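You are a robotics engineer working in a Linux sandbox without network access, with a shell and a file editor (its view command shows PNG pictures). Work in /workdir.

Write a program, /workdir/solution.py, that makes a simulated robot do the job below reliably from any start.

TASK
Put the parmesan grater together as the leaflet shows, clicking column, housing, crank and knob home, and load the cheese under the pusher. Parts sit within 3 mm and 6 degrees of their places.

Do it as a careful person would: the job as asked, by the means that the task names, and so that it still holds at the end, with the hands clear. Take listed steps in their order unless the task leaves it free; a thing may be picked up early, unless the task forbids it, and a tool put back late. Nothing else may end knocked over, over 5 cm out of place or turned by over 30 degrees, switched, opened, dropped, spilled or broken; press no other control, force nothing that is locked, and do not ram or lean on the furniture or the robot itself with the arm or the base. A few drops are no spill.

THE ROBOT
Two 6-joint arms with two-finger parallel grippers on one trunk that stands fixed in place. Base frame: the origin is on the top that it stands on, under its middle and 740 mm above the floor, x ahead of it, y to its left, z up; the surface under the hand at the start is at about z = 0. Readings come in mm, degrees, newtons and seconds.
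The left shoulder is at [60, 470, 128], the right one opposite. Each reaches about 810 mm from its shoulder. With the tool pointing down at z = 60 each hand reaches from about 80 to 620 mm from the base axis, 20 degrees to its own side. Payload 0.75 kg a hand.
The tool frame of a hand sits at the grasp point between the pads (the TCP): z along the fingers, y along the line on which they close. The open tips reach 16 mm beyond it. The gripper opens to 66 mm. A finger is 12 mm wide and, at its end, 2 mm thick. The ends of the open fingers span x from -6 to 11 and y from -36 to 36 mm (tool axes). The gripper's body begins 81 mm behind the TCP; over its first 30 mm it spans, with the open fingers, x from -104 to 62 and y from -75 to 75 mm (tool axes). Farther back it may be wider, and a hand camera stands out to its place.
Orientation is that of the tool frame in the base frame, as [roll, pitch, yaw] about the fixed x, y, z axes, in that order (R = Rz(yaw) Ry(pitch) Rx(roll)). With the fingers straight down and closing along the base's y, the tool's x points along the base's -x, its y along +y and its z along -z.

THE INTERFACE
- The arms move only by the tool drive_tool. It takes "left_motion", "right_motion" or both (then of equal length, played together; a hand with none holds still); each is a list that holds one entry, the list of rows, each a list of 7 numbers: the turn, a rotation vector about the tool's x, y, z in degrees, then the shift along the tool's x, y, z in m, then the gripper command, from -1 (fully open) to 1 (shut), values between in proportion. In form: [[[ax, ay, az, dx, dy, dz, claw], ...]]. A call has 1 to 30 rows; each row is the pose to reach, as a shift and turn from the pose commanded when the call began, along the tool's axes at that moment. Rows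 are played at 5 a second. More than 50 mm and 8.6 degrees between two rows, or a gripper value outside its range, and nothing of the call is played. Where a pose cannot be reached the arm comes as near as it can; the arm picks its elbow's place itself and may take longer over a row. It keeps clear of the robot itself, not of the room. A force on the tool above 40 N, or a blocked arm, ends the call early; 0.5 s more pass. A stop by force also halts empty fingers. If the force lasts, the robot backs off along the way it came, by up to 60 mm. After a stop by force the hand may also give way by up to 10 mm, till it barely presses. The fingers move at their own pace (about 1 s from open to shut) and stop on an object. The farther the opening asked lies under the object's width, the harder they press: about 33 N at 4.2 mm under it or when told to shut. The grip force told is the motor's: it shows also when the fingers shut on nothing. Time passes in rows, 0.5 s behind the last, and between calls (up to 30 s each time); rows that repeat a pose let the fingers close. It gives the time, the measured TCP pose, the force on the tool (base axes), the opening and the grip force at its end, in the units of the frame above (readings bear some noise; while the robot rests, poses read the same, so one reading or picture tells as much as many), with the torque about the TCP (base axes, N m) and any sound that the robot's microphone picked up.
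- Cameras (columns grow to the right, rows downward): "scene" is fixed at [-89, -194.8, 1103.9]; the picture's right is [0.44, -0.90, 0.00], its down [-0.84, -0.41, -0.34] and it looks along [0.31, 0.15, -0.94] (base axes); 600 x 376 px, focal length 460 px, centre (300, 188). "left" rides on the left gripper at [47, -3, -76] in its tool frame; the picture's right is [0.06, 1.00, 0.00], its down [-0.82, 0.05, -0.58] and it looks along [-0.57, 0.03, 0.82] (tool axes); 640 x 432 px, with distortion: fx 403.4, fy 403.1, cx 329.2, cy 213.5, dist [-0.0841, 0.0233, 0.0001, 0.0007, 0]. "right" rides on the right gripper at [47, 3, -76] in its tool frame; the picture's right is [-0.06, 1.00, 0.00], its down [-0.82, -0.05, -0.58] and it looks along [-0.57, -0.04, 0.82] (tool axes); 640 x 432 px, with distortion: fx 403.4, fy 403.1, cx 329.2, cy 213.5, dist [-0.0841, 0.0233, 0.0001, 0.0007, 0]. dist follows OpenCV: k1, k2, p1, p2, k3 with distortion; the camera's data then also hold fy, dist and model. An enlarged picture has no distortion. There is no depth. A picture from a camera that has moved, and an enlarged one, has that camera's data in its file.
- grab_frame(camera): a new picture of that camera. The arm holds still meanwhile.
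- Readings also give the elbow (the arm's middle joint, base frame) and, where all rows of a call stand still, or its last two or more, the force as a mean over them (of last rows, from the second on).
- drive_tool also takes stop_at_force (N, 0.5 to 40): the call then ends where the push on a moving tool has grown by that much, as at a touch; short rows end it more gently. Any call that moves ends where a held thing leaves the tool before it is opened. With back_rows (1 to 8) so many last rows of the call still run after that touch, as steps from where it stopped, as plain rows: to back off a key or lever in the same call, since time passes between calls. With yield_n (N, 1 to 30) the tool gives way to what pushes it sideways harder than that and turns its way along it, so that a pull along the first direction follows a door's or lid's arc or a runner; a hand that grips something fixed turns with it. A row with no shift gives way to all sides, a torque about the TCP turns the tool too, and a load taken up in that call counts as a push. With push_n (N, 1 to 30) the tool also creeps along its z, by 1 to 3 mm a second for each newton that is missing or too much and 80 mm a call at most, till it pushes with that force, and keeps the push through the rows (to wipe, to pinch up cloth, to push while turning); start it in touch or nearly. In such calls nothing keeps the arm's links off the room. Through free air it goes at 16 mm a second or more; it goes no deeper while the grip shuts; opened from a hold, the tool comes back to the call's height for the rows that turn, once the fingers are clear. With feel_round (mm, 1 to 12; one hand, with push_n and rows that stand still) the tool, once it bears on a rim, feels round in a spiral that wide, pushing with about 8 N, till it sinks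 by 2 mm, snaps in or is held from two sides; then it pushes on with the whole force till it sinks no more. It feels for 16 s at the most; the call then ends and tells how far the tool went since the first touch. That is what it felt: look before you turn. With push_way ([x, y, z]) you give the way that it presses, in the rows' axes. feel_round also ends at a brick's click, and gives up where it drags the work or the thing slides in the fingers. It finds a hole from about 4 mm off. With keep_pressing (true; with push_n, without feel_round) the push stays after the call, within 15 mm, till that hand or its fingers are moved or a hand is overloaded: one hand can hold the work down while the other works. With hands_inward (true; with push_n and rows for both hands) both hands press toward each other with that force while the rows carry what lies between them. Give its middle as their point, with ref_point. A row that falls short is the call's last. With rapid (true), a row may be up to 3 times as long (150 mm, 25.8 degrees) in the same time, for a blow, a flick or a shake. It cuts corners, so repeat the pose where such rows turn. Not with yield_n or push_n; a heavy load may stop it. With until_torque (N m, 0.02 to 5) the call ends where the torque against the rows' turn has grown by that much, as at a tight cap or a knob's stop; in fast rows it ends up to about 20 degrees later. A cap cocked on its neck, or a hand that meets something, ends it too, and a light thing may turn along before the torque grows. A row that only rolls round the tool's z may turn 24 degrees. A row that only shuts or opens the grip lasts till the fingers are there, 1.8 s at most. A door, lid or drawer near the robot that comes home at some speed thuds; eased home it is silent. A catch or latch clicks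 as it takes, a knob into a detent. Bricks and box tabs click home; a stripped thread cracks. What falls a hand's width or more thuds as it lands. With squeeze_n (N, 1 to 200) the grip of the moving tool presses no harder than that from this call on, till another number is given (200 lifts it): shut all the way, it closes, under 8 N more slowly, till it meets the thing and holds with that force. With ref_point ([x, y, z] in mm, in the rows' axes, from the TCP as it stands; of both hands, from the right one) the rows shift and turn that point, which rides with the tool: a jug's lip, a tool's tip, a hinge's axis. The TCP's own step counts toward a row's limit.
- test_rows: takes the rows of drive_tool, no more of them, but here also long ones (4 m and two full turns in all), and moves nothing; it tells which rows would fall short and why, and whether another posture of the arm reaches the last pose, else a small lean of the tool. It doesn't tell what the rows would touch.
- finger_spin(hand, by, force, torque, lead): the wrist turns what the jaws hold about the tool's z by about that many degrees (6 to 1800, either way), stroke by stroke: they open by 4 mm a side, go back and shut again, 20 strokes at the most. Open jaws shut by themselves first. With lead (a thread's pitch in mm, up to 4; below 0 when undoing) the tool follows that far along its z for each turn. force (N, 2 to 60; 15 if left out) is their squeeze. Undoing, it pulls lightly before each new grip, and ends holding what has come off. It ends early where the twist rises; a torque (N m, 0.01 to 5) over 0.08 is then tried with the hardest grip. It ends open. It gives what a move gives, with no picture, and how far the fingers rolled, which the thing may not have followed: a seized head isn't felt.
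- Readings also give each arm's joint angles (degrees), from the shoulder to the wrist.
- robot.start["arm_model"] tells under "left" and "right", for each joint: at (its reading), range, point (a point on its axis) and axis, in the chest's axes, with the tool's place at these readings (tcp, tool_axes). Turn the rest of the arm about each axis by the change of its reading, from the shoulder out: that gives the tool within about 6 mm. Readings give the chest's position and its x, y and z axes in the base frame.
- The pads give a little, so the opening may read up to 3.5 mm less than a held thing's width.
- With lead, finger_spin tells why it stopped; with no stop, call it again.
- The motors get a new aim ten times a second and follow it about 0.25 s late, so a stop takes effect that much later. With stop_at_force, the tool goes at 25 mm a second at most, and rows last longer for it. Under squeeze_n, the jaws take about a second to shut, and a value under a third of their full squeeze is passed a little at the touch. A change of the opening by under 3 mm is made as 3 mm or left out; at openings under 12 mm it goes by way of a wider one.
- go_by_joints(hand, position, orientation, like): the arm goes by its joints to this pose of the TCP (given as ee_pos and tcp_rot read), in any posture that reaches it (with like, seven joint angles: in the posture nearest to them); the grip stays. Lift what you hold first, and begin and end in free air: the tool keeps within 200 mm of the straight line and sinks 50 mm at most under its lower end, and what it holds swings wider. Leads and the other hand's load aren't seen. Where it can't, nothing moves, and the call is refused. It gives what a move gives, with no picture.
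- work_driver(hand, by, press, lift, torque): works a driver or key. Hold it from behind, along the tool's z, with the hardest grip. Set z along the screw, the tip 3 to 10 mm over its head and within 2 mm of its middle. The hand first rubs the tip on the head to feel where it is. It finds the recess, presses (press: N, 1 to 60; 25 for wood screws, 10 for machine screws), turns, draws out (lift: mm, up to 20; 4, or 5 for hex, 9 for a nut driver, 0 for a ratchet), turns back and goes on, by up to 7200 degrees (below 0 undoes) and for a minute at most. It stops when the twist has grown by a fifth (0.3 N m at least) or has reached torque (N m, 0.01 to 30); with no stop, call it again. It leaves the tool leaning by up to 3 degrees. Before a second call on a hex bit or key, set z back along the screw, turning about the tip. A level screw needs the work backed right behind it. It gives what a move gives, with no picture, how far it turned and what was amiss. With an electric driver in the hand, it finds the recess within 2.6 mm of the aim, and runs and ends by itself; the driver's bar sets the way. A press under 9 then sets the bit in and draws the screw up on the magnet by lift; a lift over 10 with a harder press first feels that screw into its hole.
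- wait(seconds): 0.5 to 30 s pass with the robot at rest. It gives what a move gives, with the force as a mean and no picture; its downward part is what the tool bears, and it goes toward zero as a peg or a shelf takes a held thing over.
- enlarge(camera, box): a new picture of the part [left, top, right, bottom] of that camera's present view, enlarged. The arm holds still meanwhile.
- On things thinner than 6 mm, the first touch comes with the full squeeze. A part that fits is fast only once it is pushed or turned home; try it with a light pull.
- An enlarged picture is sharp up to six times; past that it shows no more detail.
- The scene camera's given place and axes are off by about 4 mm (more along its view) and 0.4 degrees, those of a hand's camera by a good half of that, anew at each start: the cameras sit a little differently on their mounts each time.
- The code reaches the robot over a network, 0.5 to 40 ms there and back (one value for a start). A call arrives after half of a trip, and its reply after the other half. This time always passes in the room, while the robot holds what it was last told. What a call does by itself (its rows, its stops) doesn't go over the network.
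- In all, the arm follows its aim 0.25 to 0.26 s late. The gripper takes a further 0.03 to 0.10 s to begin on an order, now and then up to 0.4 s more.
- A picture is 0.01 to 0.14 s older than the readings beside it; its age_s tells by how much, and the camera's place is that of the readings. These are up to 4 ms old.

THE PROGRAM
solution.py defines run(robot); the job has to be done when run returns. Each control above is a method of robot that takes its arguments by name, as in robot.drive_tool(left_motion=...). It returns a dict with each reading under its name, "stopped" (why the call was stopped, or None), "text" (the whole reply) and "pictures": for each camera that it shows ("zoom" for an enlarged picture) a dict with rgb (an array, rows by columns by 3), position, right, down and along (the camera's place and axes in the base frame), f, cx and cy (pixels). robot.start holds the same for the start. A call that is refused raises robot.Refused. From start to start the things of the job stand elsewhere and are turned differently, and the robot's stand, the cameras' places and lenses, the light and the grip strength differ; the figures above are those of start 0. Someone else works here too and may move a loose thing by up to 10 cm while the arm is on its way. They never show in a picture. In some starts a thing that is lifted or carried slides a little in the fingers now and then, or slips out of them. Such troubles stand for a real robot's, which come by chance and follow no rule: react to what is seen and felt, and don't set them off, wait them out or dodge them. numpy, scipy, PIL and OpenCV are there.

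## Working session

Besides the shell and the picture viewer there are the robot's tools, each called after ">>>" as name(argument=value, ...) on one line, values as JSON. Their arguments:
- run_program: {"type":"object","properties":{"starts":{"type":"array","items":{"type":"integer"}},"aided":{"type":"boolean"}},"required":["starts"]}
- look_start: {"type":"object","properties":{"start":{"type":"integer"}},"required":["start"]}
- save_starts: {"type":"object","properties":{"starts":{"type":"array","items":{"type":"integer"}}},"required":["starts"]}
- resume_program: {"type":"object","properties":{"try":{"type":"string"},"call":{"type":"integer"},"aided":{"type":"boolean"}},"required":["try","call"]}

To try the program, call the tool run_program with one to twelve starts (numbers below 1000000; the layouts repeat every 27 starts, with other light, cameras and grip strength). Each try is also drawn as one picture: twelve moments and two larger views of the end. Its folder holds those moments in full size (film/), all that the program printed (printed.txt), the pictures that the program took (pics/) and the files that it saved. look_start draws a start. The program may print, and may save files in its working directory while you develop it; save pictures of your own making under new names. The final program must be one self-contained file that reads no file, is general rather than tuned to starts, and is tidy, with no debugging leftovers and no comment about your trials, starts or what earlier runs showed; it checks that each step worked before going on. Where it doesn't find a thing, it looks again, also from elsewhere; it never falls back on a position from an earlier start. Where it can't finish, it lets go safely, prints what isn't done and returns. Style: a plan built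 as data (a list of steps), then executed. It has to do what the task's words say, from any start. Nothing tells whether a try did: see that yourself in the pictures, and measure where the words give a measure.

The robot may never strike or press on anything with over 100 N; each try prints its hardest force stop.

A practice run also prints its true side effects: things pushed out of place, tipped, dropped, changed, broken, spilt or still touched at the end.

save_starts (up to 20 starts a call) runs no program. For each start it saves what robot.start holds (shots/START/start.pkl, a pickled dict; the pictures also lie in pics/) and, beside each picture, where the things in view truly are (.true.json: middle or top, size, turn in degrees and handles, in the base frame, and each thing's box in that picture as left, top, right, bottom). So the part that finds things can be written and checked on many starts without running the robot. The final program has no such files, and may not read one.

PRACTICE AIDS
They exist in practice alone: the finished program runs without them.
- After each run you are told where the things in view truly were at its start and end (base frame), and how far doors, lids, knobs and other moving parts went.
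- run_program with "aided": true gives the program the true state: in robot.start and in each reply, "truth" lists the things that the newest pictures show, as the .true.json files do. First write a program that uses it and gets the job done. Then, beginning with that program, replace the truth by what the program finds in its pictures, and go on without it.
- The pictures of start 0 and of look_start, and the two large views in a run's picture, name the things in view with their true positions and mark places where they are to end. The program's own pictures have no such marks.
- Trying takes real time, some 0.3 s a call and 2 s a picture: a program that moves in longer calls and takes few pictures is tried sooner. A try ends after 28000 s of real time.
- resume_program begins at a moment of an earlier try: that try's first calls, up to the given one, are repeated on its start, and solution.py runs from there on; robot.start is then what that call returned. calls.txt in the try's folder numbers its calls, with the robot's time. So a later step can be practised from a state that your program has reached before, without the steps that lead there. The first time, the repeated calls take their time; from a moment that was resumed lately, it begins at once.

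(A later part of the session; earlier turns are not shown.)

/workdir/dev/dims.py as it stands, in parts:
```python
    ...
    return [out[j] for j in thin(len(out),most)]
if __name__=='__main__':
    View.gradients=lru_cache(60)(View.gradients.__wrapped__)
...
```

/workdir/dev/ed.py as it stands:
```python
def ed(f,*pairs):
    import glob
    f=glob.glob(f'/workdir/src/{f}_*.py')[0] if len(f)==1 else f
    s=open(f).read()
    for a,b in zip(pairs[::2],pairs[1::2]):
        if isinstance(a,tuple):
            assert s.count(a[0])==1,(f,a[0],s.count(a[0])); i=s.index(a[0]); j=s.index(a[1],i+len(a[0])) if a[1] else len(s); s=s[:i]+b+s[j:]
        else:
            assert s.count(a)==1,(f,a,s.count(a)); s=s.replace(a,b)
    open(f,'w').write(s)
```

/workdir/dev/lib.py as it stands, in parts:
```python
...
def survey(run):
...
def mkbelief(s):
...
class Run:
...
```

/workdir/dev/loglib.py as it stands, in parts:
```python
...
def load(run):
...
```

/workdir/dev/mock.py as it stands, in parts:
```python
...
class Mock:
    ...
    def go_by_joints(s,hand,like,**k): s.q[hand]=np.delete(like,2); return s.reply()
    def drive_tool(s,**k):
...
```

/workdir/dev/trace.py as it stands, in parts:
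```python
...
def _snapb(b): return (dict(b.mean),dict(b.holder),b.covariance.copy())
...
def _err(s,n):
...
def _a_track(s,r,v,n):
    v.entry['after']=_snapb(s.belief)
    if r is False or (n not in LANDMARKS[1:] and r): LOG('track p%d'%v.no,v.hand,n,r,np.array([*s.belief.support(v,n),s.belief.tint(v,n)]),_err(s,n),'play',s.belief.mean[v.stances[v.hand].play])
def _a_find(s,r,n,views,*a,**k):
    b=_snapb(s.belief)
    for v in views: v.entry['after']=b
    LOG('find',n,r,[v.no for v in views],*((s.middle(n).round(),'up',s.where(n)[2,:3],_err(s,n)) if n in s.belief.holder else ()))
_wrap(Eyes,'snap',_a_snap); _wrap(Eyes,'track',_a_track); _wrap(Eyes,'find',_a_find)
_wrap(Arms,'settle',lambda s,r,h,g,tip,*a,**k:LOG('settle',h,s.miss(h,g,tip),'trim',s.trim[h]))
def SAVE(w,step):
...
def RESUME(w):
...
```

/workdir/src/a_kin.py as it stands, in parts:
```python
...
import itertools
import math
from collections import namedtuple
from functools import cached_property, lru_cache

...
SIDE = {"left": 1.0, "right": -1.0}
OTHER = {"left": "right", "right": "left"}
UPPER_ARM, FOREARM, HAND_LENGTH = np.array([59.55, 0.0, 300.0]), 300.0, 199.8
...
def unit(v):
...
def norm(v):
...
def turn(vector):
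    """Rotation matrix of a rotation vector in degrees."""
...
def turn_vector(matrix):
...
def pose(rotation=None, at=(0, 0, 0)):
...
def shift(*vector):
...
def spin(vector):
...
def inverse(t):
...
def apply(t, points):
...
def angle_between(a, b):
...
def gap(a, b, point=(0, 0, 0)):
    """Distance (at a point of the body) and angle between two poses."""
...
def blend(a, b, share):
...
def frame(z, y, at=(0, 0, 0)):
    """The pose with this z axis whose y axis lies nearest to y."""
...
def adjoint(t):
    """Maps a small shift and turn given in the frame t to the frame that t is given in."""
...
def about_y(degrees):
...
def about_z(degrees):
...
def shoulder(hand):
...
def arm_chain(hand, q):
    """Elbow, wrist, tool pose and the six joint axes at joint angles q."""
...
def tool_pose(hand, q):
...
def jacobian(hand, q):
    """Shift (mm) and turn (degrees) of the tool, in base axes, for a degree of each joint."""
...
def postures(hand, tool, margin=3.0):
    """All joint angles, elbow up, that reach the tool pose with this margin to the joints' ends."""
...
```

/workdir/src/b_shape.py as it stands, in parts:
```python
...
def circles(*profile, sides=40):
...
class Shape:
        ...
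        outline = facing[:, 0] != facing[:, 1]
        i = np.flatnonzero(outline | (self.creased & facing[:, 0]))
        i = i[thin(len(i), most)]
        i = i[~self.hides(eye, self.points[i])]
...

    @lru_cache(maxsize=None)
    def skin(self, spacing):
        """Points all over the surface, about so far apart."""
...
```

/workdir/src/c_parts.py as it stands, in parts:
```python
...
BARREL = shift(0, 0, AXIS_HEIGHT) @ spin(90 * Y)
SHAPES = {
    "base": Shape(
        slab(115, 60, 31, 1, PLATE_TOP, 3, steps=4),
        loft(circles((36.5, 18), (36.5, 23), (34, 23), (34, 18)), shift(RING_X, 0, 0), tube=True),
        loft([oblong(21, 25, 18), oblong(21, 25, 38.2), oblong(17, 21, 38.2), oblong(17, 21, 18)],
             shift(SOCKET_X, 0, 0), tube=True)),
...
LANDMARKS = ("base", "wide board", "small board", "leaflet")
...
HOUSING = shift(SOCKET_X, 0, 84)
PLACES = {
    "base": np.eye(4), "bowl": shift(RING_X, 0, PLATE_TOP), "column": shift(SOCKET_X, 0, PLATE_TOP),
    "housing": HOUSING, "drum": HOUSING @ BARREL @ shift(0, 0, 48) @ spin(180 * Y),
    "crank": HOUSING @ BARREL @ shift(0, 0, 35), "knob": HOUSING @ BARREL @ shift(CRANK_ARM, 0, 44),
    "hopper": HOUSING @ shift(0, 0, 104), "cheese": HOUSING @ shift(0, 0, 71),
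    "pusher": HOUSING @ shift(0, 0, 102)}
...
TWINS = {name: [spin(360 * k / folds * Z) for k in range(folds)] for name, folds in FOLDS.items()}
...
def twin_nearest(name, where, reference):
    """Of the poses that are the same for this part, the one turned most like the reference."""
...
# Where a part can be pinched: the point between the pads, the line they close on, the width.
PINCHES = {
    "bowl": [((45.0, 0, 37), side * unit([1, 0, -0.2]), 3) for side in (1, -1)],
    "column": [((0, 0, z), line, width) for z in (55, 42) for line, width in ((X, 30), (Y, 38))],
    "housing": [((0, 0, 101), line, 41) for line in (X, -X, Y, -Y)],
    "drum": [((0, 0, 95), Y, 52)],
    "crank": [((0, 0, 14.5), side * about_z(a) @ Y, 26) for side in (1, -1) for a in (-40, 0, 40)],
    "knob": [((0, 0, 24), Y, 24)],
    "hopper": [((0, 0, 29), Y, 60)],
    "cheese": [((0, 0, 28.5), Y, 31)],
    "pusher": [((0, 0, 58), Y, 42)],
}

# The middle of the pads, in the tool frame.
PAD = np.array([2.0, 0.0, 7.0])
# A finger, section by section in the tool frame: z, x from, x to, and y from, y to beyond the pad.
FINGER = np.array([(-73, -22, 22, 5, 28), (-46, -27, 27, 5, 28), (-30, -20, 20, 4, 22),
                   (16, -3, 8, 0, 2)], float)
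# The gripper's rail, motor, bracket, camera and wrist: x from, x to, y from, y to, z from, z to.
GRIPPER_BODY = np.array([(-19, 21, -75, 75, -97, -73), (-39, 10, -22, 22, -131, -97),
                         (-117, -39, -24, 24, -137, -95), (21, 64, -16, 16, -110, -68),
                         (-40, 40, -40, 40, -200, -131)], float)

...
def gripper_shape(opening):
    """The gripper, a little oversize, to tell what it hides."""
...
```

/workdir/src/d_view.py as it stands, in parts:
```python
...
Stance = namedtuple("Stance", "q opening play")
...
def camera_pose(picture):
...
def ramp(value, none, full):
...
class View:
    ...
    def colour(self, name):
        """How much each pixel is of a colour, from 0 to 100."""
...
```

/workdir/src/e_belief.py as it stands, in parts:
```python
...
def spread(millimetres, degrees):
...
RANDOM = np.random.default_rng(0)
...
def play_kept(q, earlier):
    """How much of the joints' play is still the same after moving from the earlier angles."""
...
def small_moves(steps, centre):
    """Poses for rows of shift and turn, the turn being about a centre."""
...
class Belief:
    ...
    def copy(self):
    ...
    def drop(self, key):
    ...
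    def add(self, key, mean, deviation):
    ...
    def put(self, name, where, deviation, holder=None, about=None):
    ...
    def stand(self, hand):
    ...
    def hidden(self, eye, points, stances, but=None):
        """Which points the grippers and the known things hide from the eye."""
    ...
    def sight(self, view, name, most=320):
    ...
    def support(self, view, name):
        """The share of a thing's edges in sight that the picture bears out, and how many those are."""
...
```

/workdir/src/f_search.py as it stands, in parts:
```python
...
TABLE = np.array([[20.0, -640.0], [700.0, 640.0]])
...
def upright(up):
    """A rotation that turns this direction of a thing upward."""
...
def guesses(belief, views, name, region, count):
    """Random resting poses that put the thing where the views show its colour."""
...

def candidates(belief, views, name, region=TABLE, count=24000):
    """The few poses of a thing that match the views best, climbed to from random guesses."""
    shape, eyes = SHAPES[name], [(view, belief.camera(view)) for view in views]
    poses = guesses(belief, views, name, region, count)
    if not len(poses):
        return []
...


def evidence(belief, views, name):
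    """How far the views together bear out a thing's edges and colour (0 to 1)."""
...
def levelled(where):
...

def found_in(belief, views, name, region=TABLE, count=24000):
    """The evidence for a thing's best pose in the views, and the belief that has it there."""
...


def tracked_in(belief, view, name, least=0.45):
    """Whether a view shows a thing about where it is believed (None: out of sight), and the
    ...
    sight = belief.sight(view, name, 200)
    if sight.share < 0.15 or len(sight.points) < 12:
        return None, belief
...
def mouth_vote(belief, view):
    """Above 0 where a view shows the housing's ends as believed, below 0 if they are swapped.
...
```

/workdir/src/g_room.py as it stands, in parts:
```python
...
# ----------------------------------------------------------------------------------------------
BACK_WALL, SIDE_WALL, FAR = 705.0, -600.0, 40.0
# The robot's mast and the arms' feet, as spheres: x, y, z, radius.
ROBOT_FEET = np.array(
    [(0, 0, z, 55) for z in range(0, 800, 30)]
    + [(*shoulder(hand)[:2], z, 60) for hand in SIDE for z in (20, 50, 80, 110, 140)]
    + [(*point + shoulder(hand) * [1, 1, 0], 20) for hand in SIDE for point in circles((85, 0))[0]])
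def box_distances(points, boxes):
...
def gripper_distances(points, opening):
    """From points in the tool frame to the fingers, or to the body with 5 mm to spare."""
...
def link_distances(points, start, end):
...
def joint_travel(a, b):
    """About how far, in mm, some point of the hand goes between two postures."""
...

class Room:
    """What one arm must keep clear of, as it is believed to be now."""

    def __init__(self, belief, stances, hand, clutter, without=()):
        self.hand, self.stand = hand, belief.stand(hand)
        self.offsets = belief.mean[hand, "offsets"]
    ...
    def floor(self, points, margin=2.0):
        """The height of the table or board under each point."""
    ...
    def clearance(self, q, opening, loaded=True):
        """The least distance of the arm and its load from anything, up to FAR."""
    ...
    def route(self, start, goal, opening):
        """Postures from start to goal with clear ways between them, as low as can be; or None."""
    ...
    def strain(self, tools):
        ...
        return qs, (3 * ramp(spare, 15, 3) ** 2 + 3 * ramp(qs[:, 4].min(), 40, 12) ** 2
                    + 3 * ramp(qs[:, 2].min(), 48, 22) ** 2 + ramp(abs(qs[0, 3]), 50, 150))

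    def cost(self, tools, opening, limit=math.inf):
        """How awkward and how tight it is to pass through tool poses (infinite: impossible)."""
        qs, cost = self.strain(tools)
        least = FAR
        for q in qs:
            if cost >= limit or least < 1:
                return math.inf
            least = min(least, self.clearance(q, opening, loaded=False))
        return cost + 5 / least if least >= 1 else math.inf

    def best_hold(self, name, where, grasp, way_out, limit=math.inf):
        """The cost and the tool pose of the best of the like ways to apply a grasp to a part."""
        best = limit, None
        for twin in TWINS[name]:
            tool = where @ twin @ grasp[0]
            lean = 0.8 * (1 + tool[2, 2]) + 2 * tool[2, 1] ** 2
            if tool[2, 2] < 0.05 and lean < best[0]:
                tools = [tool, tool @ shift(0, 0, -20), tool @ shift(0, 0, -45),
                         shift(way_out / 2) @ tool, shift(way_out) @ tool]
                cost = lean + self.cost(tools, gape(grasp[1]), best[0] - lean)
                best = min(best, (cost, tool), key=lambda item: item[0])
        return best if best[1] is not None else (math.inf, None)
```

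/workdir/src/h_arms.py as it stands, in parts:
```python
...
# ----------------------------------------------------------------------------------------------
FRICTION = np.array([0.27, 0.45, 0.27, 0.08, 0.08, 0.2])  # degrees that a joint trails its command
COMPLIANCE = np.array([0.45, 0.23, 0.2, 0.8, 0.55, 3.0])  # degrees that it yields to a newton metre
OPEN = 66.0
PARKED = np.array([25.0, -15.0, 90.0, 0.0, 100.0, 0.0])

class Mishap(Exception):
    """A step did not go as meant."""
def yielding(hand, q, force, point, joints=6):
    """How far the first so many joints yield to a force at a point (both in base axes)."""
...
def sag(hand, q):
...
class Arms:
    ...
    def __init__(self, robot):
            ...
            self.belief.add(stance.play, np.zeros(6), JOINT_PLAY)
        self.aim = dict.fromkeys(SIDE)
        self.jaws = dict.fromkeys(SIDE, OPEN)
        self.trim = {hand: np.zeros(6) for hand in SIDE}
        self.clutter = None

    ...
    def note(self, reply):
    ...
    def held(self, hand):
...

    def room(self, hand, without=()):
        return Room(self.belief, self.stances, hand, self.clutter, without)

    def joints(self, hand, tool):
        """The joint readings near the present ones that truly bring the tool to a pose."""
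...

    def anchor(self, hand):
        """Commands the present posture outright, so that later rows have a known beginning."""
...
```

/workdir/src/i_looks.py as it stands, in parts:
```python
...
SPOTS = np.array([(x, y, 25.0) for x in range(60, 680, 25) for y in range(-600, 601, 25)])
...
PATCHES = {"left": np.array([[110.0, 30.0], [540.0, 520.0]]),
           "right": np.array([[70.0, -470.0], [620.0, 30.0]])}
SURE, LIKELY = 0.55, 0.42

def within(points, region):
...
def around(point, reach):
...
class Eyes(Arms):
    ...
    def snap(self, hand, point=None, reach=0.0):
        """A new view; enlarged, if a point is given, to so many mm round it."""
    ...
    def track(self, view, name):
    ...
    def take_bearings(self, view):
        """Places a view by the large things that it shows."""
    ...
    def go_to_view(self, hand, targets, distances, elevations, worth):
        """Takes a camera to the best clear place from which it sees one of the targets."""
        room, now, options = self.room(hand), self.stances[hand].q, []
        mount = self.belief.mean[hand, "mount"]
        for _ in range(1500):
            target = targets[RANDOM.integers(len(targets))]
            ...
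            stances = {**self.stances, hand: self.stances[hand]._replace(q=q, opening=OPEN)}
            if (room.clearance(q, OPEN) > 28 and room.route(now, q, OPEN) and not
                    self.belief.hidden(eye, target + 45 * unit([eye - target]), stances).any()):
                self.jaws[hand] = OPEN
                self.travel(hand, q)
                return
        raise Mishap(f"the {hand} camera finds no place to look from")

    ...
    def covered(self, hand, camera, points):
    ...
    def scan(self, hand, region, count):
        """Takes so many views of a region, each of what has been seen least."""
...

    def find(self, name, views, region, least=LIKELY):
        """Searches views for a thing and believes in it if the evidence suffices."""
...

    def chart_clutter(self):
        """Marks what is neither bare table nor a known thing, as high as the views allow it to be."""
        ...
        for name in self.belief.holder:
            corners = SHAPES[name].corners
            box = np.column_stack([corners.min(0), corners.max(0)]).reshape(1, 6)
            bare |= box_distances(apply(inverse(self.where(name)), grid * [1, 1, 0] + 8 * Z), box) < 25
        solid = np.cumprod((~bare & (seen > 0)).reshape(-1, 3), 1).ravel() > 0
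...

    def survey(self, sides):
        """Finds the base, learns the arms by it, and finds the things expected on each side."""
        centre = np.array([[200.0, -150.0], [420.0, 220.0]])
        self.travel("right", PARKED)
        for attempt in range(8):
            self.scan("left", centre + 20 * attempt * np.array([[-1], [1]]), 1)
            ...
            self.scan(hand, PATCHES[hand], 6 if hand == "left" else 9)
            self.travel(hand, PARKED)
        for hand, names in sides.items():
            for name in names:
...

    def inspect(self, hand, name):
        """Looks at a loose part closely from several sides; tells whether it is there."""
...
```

>>> run_program(starts=[0], aided=true)

```text
start 0: the program ran to its end; ended at 13 s after 262 calls; force stops 0; side effects: none; picture: runs/014_start0/film.png
truly, at the start (base frame, mm): grater base middle [341.0, -35.0, 19.0], turned -86.0 degrees; cheese bowl middle [371.0, 247.0, 35.0], turned -81.0 degrees; grating drum middle [206.0, 243.0, 46.0], turned -64.0 degrees; grater hopper middle [455.0, -412.0, 24.0], turned 76.0 degrees; parmesan chunk middle [345.0, 341.0, 28.0], turned -147.0 degrees; cheese pusher middle [299.0, -361.0, 45.0], turned -85.0 degrees; grater column middle [228.0, -266.0, 53.0], turned -172.0 degrees; grater housing middle [349.0, -221.0, 71.0], turned 58.0 degrees; grater crank middle [225.0, -393.0, 26.0], turned 135.0 degrees; grater knob middle [344.0, -317.0, 29.0], turned 9.0 degrees; small parts board middle [296.0, 261.0, 13.0], turned -81.0 degrees; wide parts board middle [336.0, -295.0, 12.0], turned -86.0 degrees; leaflet middle [606.0, -32.0, 133.0], turned -90.0 degrees; roasting pan middle [550.0, 375.0, 12.0], turned -90.0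 degrees
truly, at the end (base frame, mm): grater base middle [341.0, -35.0, 19.0], turned -86.0 degrees; cheese bowl middle [371.0, 247.0, 35.0], turned -81.0 degrees; grating drum middle [206.0, 243.0, 46.0], turned -64.0 degrees; grater hopper middle [455.0, -412.0, 24.0], turned 76.0 degrees; parmesan chunk middle [345.0, 341.0, 28.0], turned -147.0 degrees; cheese pusher middle [299.0, -361.0, 45.0], turned -85.0 degrees; grater column middle [228.0, -266.0, 53.0], turned -172.0 degrees; grater housing middle [349.0, -221.0, 71.0], turned 58.0 degrees; grater crank middle [225.0, -393.0, 26.0], turned 135.0 degrees; grater knob middle [344.0, -317.0, 29.0], turned 9.0 degrees; wide parts board middle [336.0, -295.0, 12.0], turned -86.0 degrees; small parts board middle [296.0, 261.0, 13.0], turned -81.0 degrees; red napkin middle [297.0, -618.0, 20.0], its own corners [[263.0, -562.0, 1.0], [216.0, -631.0, 3.0], [271.0, -699.0, 16.0], [409.0, -534.0, 24.0]], 24% lying open; leaflet middle [606.0, -32.0, 133.0], turned -90.0 degrees; roasting pan middle [550.0, 375.0, 12.0], turned -90.0 degrees; table caddy middle [547.0, -613.0, 13.0], turned -90.0 degrees
```

```bash
cd /workdir; python - <<'E'
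import pickle,re,collections
o=pickle.load(open('runs/014_start0/tests.pkl','rb'))
c=collections.Counter(re.sub(r'-?[\d.]+','#',t)[:150] for q,t in o)
for t,n in c.most_common(8): print(n,t)
for q,t in o[:12]: print(len(q),t[:420])
E
```

```text
191 every row is in reach
10 right hand would fall short: row #, #, #, # (row #: the arm would meet the robot's body; short by # mm and # degrees; no clear posture reaches the las
7 right hand would fall short: row # (row #: the arm would meet the robot's body; short by # mm and # degrees; no clear posture reaches the last pose fr
6 right hand would fall short: row #, # (row #: the arm would meet the robot's body; short by # mm and # degrees; no clear posture reaches the last pose
5 right hand would fall short: row #, #, #, #, #, #, #, #, #, #, # (row #: the arm would meet the robot's body; short by # mm and # degrees; no clear po
4 right hand would fall short: row # (row #: joint # at its end (# is at the shoulder); short by # mm and # degrees; another posture of the arm reaches 
4 right hand would fall short: row # (row #: the arm is stretched; short by # mm and # degrees; another posture of the arm reaches the last pose)
3 right hand would fall short: row #, #, # (row #: the arm would meet the robot's body; short by # mm and # degrees; no clear posture reaches the last p
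20 every row is in reach
30 every row is in reach
16 every row is in reach
30 right hand would fall short: row 29, 30 (row 29: the arm would meet the robot's body; short by 12.0 mm and 6.0 degrees; no clear posture reaches the last pose from here; it does with the tool turned by [13.0, -3.0, -7.0] degrees about the base axes)
16 every row is in reach
30 every row is in reach
30 every row is in reach
30 right hand would fall short: row 19, 20, 21, 22, 23, 24, 25, 26, 27, 28, 29, 30 (row 19: the arm would meet the robot's body; short by 7.0 mm and 2.0 degrees; no clear posture reaches the last pose from here)
16 every row is in reach
30 every row is in reach
30 every row is in reach
21 every row is in reach
```

```bash
cd /workdir; cat > dev/b.py <<'E'
from lib import *
import re
o=pickle.load(open('runs/014_start0/tests.pkl','rb')); h='right'; G=gripper_shape(66).skin(6.0)
def d(q,h='right'):
    e,w,T,_=arm_chain(h,q); P=apply(T,G); heel=shoulder(h)+about_z(-SIDE[h]*q[0])@about_y(q[1])@(UPPER_ARM*Z)
    ds=[link_distances(P,shoulder(h),heel),link_distances(P,shoulder(h)*[1,1,0],shoulder(h)),link_distances(P,0*Z,900*Z)]
    k=np.argmin([x.min() for x in ds]); i=ds[k].argmin()
    return np.array([x.min() for x in ds]).round(),G[i].round(),round(P[i,2])
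ok=[];bad=[]
for qs,t in o:
    m=re.search(r'\(row (\d+): ([^;]*); short by ([\d.]+)',t)
    if m:
        r=int(m[1])-1
        if 'body' in m[2]: bad.append((d(qs[r])[0].min(),qs[r].round(),*d(qs[r]),m[3]))
        else: print(qs[r].round(),m[2][:22],m[3],end='; ')
    else: ok.append((d(qs[-1])[0].min(),qs[-1].round(),*d(qs[-1])))
print()
for b in sorted(bad,key=lambda b:-b[0])[::2]: print(*b)
print()
for b in sorted(ok,key=lambda b:b[0])[:6]: print(*b)
print(d(np.array([36.8,-11.4,142.8,16.2,75.2,-156.6])),d(np.array([41.2,-18.8,145.2,1.4,72.2,8.6])))
s=pickle.load(open('runs/013_start10/state_drum.pkl','rb')); p=json.load(open('runs/013_start10/pics/256_left.json'))
q=postures('left',camera_pose(p)@inverse(s['mounts']['left']),-8)[0]; print(q,d(q,'left'))
E
python dev/b.py
```

```text
[  5.  -3. 130.  63.  76. 134.] joint 6 at its end (1  2.0; [-12. -16. 148.  14.  57. 138.] joint 6 at its end (1  2.0; [-12. -17. 131.   8.  79. 145.] joint 6 at its end (1  1.0; [  69.    9.  125.  -65.   82. -106.] joint 6 at its end (1  3.0; [  21.  -25.  147.  -90.   50. -129.] the arm can't take tha 1.0; [ 53.  28. 136.  88. 106. 147.] joint 5 at its end (1  1.0; [  5.   7. 128.   3. 106. 164.] joint 6 at its end (1  2.0; [  62.   -6.  135.  -74.   79. -115.] joint 6 at its end (1  2.0; [   3.   17.  135.  -65.   72. -159.] joint 6 at its end (1  2.0; [  63.   -3.  155. -100.  120.  -99.] joint 5 at its end (1  11.0; [ 67.  -5.  63.  83. 106. -98.] joint 5 at its end (1  13.0; [  69.   15.  116.  -63.   85. -118.] joint 6 at its end (1  3.0; [  65.   10.   83.   42.  103. -137.] joint 6 at its end (1  3.0; [  83.   31.   77. -100.   58.  -72.] the arm is stretched 26.0; [  69.    5.  104.  -42.   82. -130.] joint 6 at its end (1  3.0; [  76.   16.   96.  -52.   99. -129.] joint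 6 at its end (1  4.0; [  63.   12.   82.  -66.   64. -130.] the arm is stretched 16.0; [  80.   35.   93.   21.   99. -132.] joint 6 at its end (1  5.0; [  71.    9.   63.    3.   58. -135.] the arm is stretched 18.0; [  68.   -0.   61.   17.   64. -140.] the arm is stretched 18.0; 
113.0 [ 44. -18. 140.  12.  87. -18.] [113. 113. 303.] [ 64.  -0. -68.] 185 4.0
112.0 [  -1.    6.  140.   27.   82. -157.] [116. 112. 398.] [-21.  56. -31.] 87 4.0
111.0 [ 45.  -3. 136. -17.  87. -25.] [116. 111. 326.] [ 9. 37. 15.] 80 7.0
108.0 [ 53.   3. 137. -20.  88. -59.] [116. 108. 270.] [-4. 36. 17.] 73 12.0
107.0 [ 45.   8. 133. -10.  96.  21.] [127. 107. 325.] [ 9. 32. 17.] 60 9.0
104.0 [ 11.   5. 134.  -8.  89.  71.] [113. 104. 450.] [  9. -36.  17.] 81 9.0
103.0 [  3.  -3. 137. -10.  90.  -0.] [117. 103. 460.] [ 9. 32. 17.] 72 5.0
101.0 [ 46.  11. 132.  -5.  99.  36.] [106. 101. 312.] [  9. -36.  17.] 98 5.0
98.0 [ 13.   6. 140.  -0.  79.  21.] [120.  98. 413.] [  9. -36.  17.] 32 13.0
96.0 [ 50.  15. 146. -39.  92.  79.] [ 99.  96. 329.] [ 64. -16. -68.] 104 4.0
86.0 [ 27.  18. 130.   1. 109. -61.] [ 86.  90. 337.] [ 7. 36. 17.] 125 9.0
85.0 [ 49.  30. 161. -72. 108.  91.] [ 85.  90. 375.] [  64.  -16. -110.] 121 4.0
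83.0 [ 11. -10. 151. -23.  70.  57.] [ 85.  83. 449.] [ 64. -16. -68.] 109 9.0
81.0 [ 70.  21. 145. -42. 104. -76.] [ 95.  81. 281.] [-117.   24.  -95.] 79 3.0
80.0 [ 38. -12. 141.   1.  85.  54.] [ 85.  80. 347.] [  9. -36.  17.] 87 7.0
73.0 [ 25.   6. 136.  -3.  96.  86.] [ 78.  73. 394.] [  9. -36.  17.] 100 6.0
69.0 [ 61. -21. 158.  35.  50. 103.] [ 76.  69. 257.] [-117.  -24.  -99.] 88 9.0
65.0 [ 62.   4. 146. -39. 121. -37.] [ 65.  84. 299.] [-22.  57. -34.] 181 4.0
63.0 [-10.  -8. 152.  51.  76.  97.] [ 65.  63. 367.] [-117.  -24.  -99.] 110 3.0
57.0 [ 14. -23. 139.  21. 115.  25.] [ 57.  63. 361.] [ -2. -36.  17.] 170 3.0
56.0 [ 61. -13. 148.  25. 104. -27.] [ 57.  56. 235.] [ 16. -47. -10.] 115 12.0
52.0 [ 18.  -7. 152. -36. 101. -40.] [ 52.  52. 430.] [-28.  62. -49.] 136 10.0
47.0 [ 68. -12. 143.  15. 102.  29.] [ 47.  47. 261.] [  9. -36.  17.] 127 11.0
24.0 [  81.   35.   91.   36.  111. -120.] [246. 295.  24.] [-117.  -24. -137.] 219 6.0
2.0 [ 88.  23.  99.  89.  94. -34.] [299. 376.   2.] [ -45.   24. -126.] 248 19.0

12.0 [ 90.  27.  86.  30. 119. 116.] [237. 305.  12.] [  40.   40. -148.] 193
29.0 [ 91.  13. 126.  76.  70. -48.] [255. 273.  29.] [-117.  -24. -126.] 128
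32.0 [77. -0. 53. 54. 47. 49.] [313. 522.  32.] [11. 33. 10.] 656
34.0 [ 91.  16. 126.  78.  77. -25.] [254. 269.  34.] [-117.   24. -137.] 117
41.0 [92. 40. 56. 32. 44. 28.] [320. 510.  41.] [  40.  -14. -200.] 270
45.0 [ 74.  42.  95.  80. 118. 136.] [218. 299.  45.] [ 64.  16. -68.] 106
(array([108., 107., 308.]), array([-26.,  60., -43.]), 112) (array([ 99.,  99., 327.]), array([ 64., -16., -68.]), 149)
[ -27.64   -8.04  148.95   36.06   72.32 -157.95] (array([ 96.,  95., 457.]), array([-19., -75., -73.]), 113)
```

```bash
cd /workdir; cat > dev/b.py <<'E'
from lib import *
import re
o=pickle.load(open('runs/014_start0/tests.pkl','rb')); h='right'
def d(q,h='right'):
    e,w,T,_=arm_chain(h,q); P=apply(T,np.array([0,-50,-100,-150])[:,None]*Z); heel=shoulder(h)+about_z(-SIDE[h]*q[0])@about_y(q[1])@(UPPER_ARM*Z)
    return np.linalg.norm(P[:,:2]-shoulder(h)[:2],axis=1).round(),P[:,2].round(),link_distances(P,shoulder(h),e).round()
ok=[];bad=[]
for qs,t in o:
    m=re.search(r'\(row (\d+): ([^;]*); short by ([\d.]+)',t)
    if m:
        r=int(m[1])-1
        if 'body' in m[2]: bad.append((d(qs[r])[2].min(),qs[r].round(),*d(qs[r]),m[3],d(qs[r-1])[2].min()))
    else: ok.append((d(qs[-1])[2].min(),qs[-1].round(),*d(qs[-1])))
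for b in sorted(bad,key=lambda b:-b[0])[2::3]: print(*b)
print()
for b in sorted(ok,key=lambda b:b[0])[:5]: print(*b)
print(*d(np.array([36.8,-11.4,142.8,16.2,75.2,-156.6])));print(*d(np.array([41.2,-18.8,145.2,1.4,72.2,8.6]))); print(*d(np.array([ -27.64,-8.04,148.95,36.06,72.32,-157.95])))
E
python dev/b.py
```

```text
276.0 [  81.   35.   91.   36.  111. -120.] [336. 363. 394. 427.] [ 81. 101. 121. 140.] [276. 276. 279. 286.] 6.0 276.0
176.0 [-10.  -8. 152.  51.  76.  97.] [196. 182. 177. 182.] [ 80. 107. 135. 162.] [202. 183. 176. 179.] 3.0 181.0
168.0 [ 53.   3. 137. -17.  82. -24.] [150. 176. 204. 235.] [ 52.  87. 123. 159.] [168. 180. 200. 220.] 8.0 174.0
163.0 [ 51.  11. 137. -18.  85.  84.] [138. 168. 201. 237.] [ 41.  71. 100. 129.] [163. 177. 197. 219.] 7.0 169.0
158.0 [ 45.  -3. 136. -17.  87. -25.] [151. 175. 202. 231.] [ 81. 118. 154. 190.] [158. 175. 197. 221.] 7.0 164.0
157.0 [ 50.  15. 146. -39.  92.  79.] [149. 152. 169. 197.] [ 75.  86.  97. 108.] [158. 157. 167. 186.] 4.0 159.0
152.0 [ 11.   5. 134.  -8.  89.  71.] [138. 173. 209. 245.] [ 64.  97. 130. 164.] [152. 175. 200. 226.] 9.0 158.0
146.0 [ -0.   3. 134.   8.  91.  40.] [135. 170. 205. 241.] [ 72. 106. 139. 173.] [146. 170. 197. 224.] 9.0 151.0
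139.0 [ 45.   8. 133. -10.  96.  21.] [129. 168. 208. 249.] [ 75. 102. 129. 155.] [139. 167. 196. 225.] 9.0 149.0
131.0 [ 57. -12. 143. -14.  85. -65.] [122. 144. 169. 196.] [ 81. 121. 160. 200.] [131. 145. 170. 197.] 8.0 137.0
130.0 [ 56. -25. 160.  25.  57. -50.] [131. 129. 130. 134.] [ 31.  77. 123. 169.] [163. 139. 130. 140.] 13.0 136.0
127.0 [ 38. -12. 141.   1.  85.  54.] [118. 146. 174. 201.] [ 82. 124. 165. 207.] [127. 146. 174. 203.] 7.0 134.0
118.0 [ 25.   6. 136.  -3.  96.  86.] [107. 149. 191. 233.] [ 78. 105. 132. 159.] [118. 149. 182. 214.] 6.0 124.0
116.0 [  -2.  -15.  152.   38.  108. -117.] [123. 114. 125. 151.] [156. 170. 184. 199.] [123. 116. 128. 155.] 5.0 119.0
115.0 [ 62.   4. 146. -39. 121. -37.] [123. 131. 155. 190.] [187. 181. 175. 170.] [115. 118. 139. 173.] 4.0 116.0
92.0 [ 14. -23. 139.  21. 115.  25.] [ 85. 105. 135. 169.] [180. 209. 238. 267.] [ 92. 119. 155. 195.] 3.0 96.0

107.0 [ 22.   8. 126.  -1. 122. -73.] [124. 173. 221. 269.] [159. 172. 185. 198.] [107. 149. 190. 232.]
117.0 [ 57. -20. 140. -17.  96. -15.] [117. 136. 159. 185.] [127. 165. 204. 243.] [117. 140. 169. 201.]
123.0 [ 18. -24. 151. -29.  87. 138.] [122. 123. 133. 150.] [100. 136. 173. 209.] [125. 123. 139. 164.]
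128.0 [  26.   22.  138.   24.  101. -126.] [117. 145. 183. 225.] [78. 84. 91. 97.] [128. 148. 175. 206.]
138.0 [ 10. -29. 151.  48. 110. -74.] [145. 125. 121. 134.] [192. 210. 227. 245.] [151. 138. 143. 163.]
[150. 166. 184. 204.] [ 63. 106. 149. 192.] [163. 167. 184. 204.]
[138. 153. 169. 185.] [ 64. 111. 159. 206.] [152. 154. 172. 194.]
[168. 168. 175. 188.] [ 56.  92. 129. 165.] [182. 172. 175. 186.]
```

```bash
cd /workdir && cp -r src /tmp/src_v1 && cd dev && python - <<'E'
from ed import ed
ed('a',"import math\n","import math\nimport re\n")
ed('c',('PINCHES = {','# The middle of the pads'),'''PINCHES = {
    "bowl": [((45.0, 0, 37), side * unit([1, 0, -0.2]), 3) for side in (1, -1)],
    "column": [((0, 0, z), line, width) for z in (55, 42) for line, width in ((X, 30), (Y, 38))],
    "housing": [((0, 0, z), side * line, width) for side in (1, -1) for z, line, width in
                ((101, X, 41), (101, Y, 41), (48, Y, 58), (9, X, 32), (9, Y, 38))],
    "drum": [((0, 0, 95), Y, 52), ((0, 0, 60), Y, 48), ((0, 0, 36), Y, 48)],
    "crank": [((0, 0, z), side * about_z(a) @ Y, 26) for side in (1, -1)
              for a, z in ((-40, 14.5), (0, 14.5), (40, 14.5), (90, 18.5))]
    + [((30, 0, 8), side * Y, 15) for side in (1, -1)],
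    "knob": [((0, 0, 24), Y, 24), ((0, 0, 12), Y, 23)],
    "hopper": [((0, 0, 29), Y, 60), ((0, 0, 8), Y, 49)]
    + [((25.5, 0, 27.5), side * unit([1, 0, -0.55]), 3) for side in (1, -1)],
    "cheese": [((0, 0, 28.5), Y, 31)],
    "pusher": [((0, 0, 58), Y, 42), ((0, 0, 20), Y, 33)],
}
# A part's own directions that may point up when it is put down.
RESTS = {"bowl": [Z], "column": [Z, X, Y], "housing": [Z, X, -X, Y, -Y], "drum": [X],
         "crank": [Z, Y, -Y, unit([0, 1, -0.5]), unit([0, -1, -0.5]), unit([0, 1, 1]), unit([0, -1, 1])],
         "knob": [Z, X], "hopper": [Z, unit([1, 0, 0.17])], "cheese": [Z], "pusher": [Z, X]}

''',
'''    "hopper": HOUSING @ shift(0, 0, 104), "cheese": HOUSING @ shift(0, 0, 71),''','''    "hopper": HOUSING @ shift(0, 0, 104), "cheese": HOUSING @ shift(0, 0, 71),''')

ed('g',('@lru_cache(maxsize=None)\ndef grasps','class Room'),'''def crowding(hand, q):
    """How near the gripper is to its own arm's foot and upper arm."""
    elbow, _, tool, _ = arm_chain(hand, q)
    corners = apply(tool, gripper_shape(66).corners)
    return min(link_distances(corners, shoulder(hand), end).min()
               for end in (shoulder(hand) * [1, 1, 0], elbow))


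# A way to hold a part: the tool's pose in the part's frame, the width held, and how poor it is.
Grasp = namedtuple("Grasp", "tool width cost")
# A grasp applied to a part where it is: how poor that is, the hand, the tool's pose, the width.
Hold = namedtuple("Hold", "cost hand tool width")
NO_HOLD = Hold(math.inf, None, None, None)


@lru_cache(maxsize=None)
def grasps(name):
    result = []
    for (centre, line, width), tilt in itertools.product(PINCHES[name], range(-165, 181, 15)):
        way = turn(tilt * line) @ (line[2] * line - Z)
        tool = frame(way, line, centre) @ shift(-PAD)
        if gripper_distances(apply(inverse(tool), SHAPES[name].skin(2.5)), width + 4).min() > -0.5:
            unusual = min(norm(np.subtract(centre, PINCHES[name][0][0])) / 12, 2.5)
            result.append(Grasp(tool, width, 0.5 * (tilt / 45) ** 2 + unusual))
    return sorted(result, key=lambda grasp: grasp.cost)


def cheapest(options, default=NO_HOLD):
    return min(options, key=lambda option: option[0], default=default)


''',
"BACK_WALL, SIDE_WALL, FAR = 705.0, -600.0, 40.0","""BACK_WALL, SIDE_WALL, FAR = 705.0, -600.0, 40.0
OPEN = 66.0  # the gripper's widest opening
GAPE = 13.0  # how much wider than a part the fingers come to it and leave it
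STANDOFF = 45.0  # from how far they do so
CROWDED = 125.0  # nearer than this to its own arm, the robot may hold the gripper back""",
"def __init__(self, belief, stances, hand, clutter, without=()):\n        self.hand, self.stand = hand, belief.stand(hand)","def __init__(self, belief, stances, hand, clutter, without, permits):\n        self.hand, self.stand, self.permits = hand, belief.stand(hand), permits",
"""+ ramp(abs(qs[0, 3]), 50, 150))""","""+ ramp(abs(qs[0, 3]), 50, 150)
                    + 3 * ramp(crowding(self.hand, qs[0]), CROWDED + 5, 70))""",
('    def cost(self',None),'''    def cost(self, tools, opening, limit=math.inf):
        """How awkward and how tight it is to pass through tool poses (infinite: impossible)."""
        qs, cost = self.strain(tools)
        least = FAR
        for q in qs:
            if cost + 5 / least >= limit:
                return math.inf
            least = min(least, self.clearance(q, opening, loaded=False))
            if least < 0.6:
                return math.inf
        cost += 5 / least
        if cost >= limit or (crowding(self.hand, qs[0]) < CROWDED and not self.permits(self.hand, qs)):
            return math.inf
        return cost

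    def hold(self, tool, width, way_out=FAR * Z, gape=GAPE, limit=math.inf):
        """Rates a tool pose that the fingers come to along their length and leave by a way out."""
        lean = 0.8 * (1 + tool[2, 2]) + 2 * tool[2, 1] ** 2
        if tool[2, 2] > 0.1 or lean >= limit:
            return NO_HOLD
        tools = [tool, tool @ shift(0, 0, -STANDOFF / 2), tool @ shift(0, 0, -STANDOFF),
                 shift(way_out / 2) @ tool, shift(way_out) @ tool]
        return Hold(lean + self.cost(tools, min(OPEN, width + gape), limit - lean), self.hand, tool, width)

    def best_hold(self, name, where, grasp, limit=math.inf, **options):
        """The best of the like ways to apply a grasp to a part."""
        best = NO_HOLD
        for twin in TWINS[name]:
            best = cheapest([best, self.hold(where @ twin @ grasp.tool, grasp.width,
                                             limit=min(limit, best.cost), **options)])
        return best
''')

ed('h',"OPEN = 66.0\n","",
"""        self.aim = dict.fromkeys(SIDE)
        self.jaws = dict.fromkeys(SIDE, OPEN)
        self.trim = {hand: np.zeros(6) for hand in SIDE}
""","""        self.aim = {hand: stance.q for hand, stance in self.stances.items()}
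        self.adrift = set(SIDE)  # the hands whose last command is not known exactly
        self.jaws = dict.fromkeys(SIDE, OPEN)
        self.lag = dict.fromkeys(SIDE, LAG)
        self.push = {hand: np.zeros(6) for hand in SIDE}
""",
"FRICTION = np.array([0.27, 0.45, 0.27, 0.08, 0.08, 0.2])  # degrees that a joint trails its command\n","# Degrees from each joint to its command after it has turned down, and after it has turned up.\nLAG = np.outer([-1, 1], [0.29, 0.55, 0.3, 0.08, 0.08, 0.2])\n",
"""    def room(self, hand, without=()):
        return Room(self.belief, self.stances, hand, self.clutter, without)
""","""    def room(self, hand, without=(), ask=True):
        permits = self.permits if ask else lambda hand, qs: False
        return Room(self.belief, self.stances, hand, self.clutter, without, permits)
""",
('    def anchor(self',None),'''    def rows(self, hand, commands, opening):
        """Joint commands as a motion for the robot."""
        back, rows, last = inverse(tool_pose(hand, self.aim[hand])), [], np.zeros(3)
        for q in commands:
            step = back @ tool_pose(hand, q)
            short = turn_vector(step)
            last = min(short, short - 360 * unit(short), key=lambda way, last=last: norm(way - last))
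            rows.append(np.r_[last, step[:3, 3] / 1000, 1 - 2 * opening / OPEN].tolist())
        return {hand + "_motion": [rows]}

    def permits(self, hand, qs):
        """Asks the robot whether it would take these postures, with a little to spare."""
        qs = [q - sag(hand, q) + [0, 0.5, 0.8, 0, 0, 0] for q in qs]
        way = np.linspace(self.aim[hand], qs[-1], 13)[1:]
        try:
            text = self.robot.test_rows(**self.rows(hand, [*way, *qs[::-1]], OPEN))["text"]
        except self.robot.Refused:
            return False
        short = re.search(r"short: row ([\\d, ]+)", text)
        return not short or int(short[1].split(",")[-1]) <= len(way)

    def anchor(self, hand):
        """Commands the present posture outright, so that later rows have a known beginning."""
        q = self.stances[hand].q - sag(hand, self.stances[hand].q)
        tool = tool_pose(hand, q)
        try:
            self.note(self.robot.go_by_joints(
                hand=hand, position=tool[:3, 3].tolist(), like=np.insert(q, 2, 0).tolist(),
                orientation=Rotation.from_matrix(tool[:3, :3]).as_euler("xyz", True).tolist()))
        except self.robot.Refused:
            return
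        self.adrift.discard(hand)
        self.commanded({hand: q})

    def commanded(self, aims):
        """Notes where a call has left the commands; after a stop they are the readings."""
        stopped = self.reading["stopped"]
        for hand, aim in aims.items():
            self.aim[hand] = self.stances[hand].q if stopped else aim
        if stopped:
            self.adrift.update(aims)
            raise Mishap(stopped)

    def drive(self, commands, **options):
        """Plays rows of joint commands, given for one hand or for both."""
        for first in range(0, max(map(len, commands.values())), 30):
            for hand, qs in commands.items():
                options.update(self.rows(hand, qs[first:first + 30], self.jaws[hand]))
            try:
                self.note(self.robot.drive_tool(**options))
            except self.robot.Refused as refusal:
                self.adrift.update(commands)
                raise Mishap(f"a move was refused: {refusal}") from None
            self.commanded({hand: qs[:first + 30][-1] for hand, qs in commands.items()})

    def command(self, hand, q, step):
        """The command that brings the joints to q when they come by this step."""
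        down, up = self.lag[hand]
        return q - sag(hand, q) + (up + down + (up - down) * np.tanh(step / 0.04)) / 2

    def follow(self, hand, path, speed):
        """Goes through postures, easing in and out, at up to so many mm a row."""
        path = np.array([self.stances[hand].q, *path])
        ends = np.cumsum([0] + [joint_travel(a, b) + 1e-6 for a, b in zip(path, path[1:])])
        self.lag[hand] = LAG + (self.lag[hand] - LAG) * play_kept(path[0], path[-1])
        self.push[hand] = np.zeros(6)
        for count in range(max(1, int(ends[-1] / speed / 3)), 200):
            share = np.linspace(0, 1, count + 1)
            share -= 0.5 * np.sin(2 * math.pi * share) / (2 * math.pi)
            qs = np.column_stack([np.interp(share * ends[-1], ends, joint) for joint in path.T])
            commands = [self.command(hand, q, q - before) for before, q in zip(qs, qs[1:])]
            steps, rows = ([gap(a, b) for a, b in itertools.pairwise(tool_pose(hand, q) for q in line)]
                           for line in (qs, [self.aim[hand], *commands]))
            if max(steps)[0] < speed and np.all(np.max(rows, 0) < [49, 8.4]):
                return self.drive({hand: commands})
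        self.adrift.add(hand)
        raise Mishap(f"the {hand} arm is too far from its command")

    def travel(self, hand, goal, path=None):
        """Goes to a posture, round whatever is in the way."""
        if hand in self.adrift:
            self.anchor(hand)
        opening = max(self.stances[hand].opening, self.jaws[hand])
        if path is None and goal is not None:
            path = self.room(hand).route(self.stances[hand].q, goal, opening)
        if path is None:
            raise Mishap(f"there is no clear way for the {hand} arm")
        self.follow(hand, path, 32 if self.held(hand) else 45)
        if np.abs(self.stances[hand].q - goal).max() > 4:
            self.adrift.add(hand)
            raise Mishap(f"the {hand} arm fell short")

    def park(self, hand):
        """Takes an empty hand out of the way, drawing it back first if it is hemmed in."""
        for _ in range(3):
            if np.abs(self.stances[hand].q - PARKED).max() < 3:
                return
            try:
                return self.travel(hand, PARKED)
            except Mishap:
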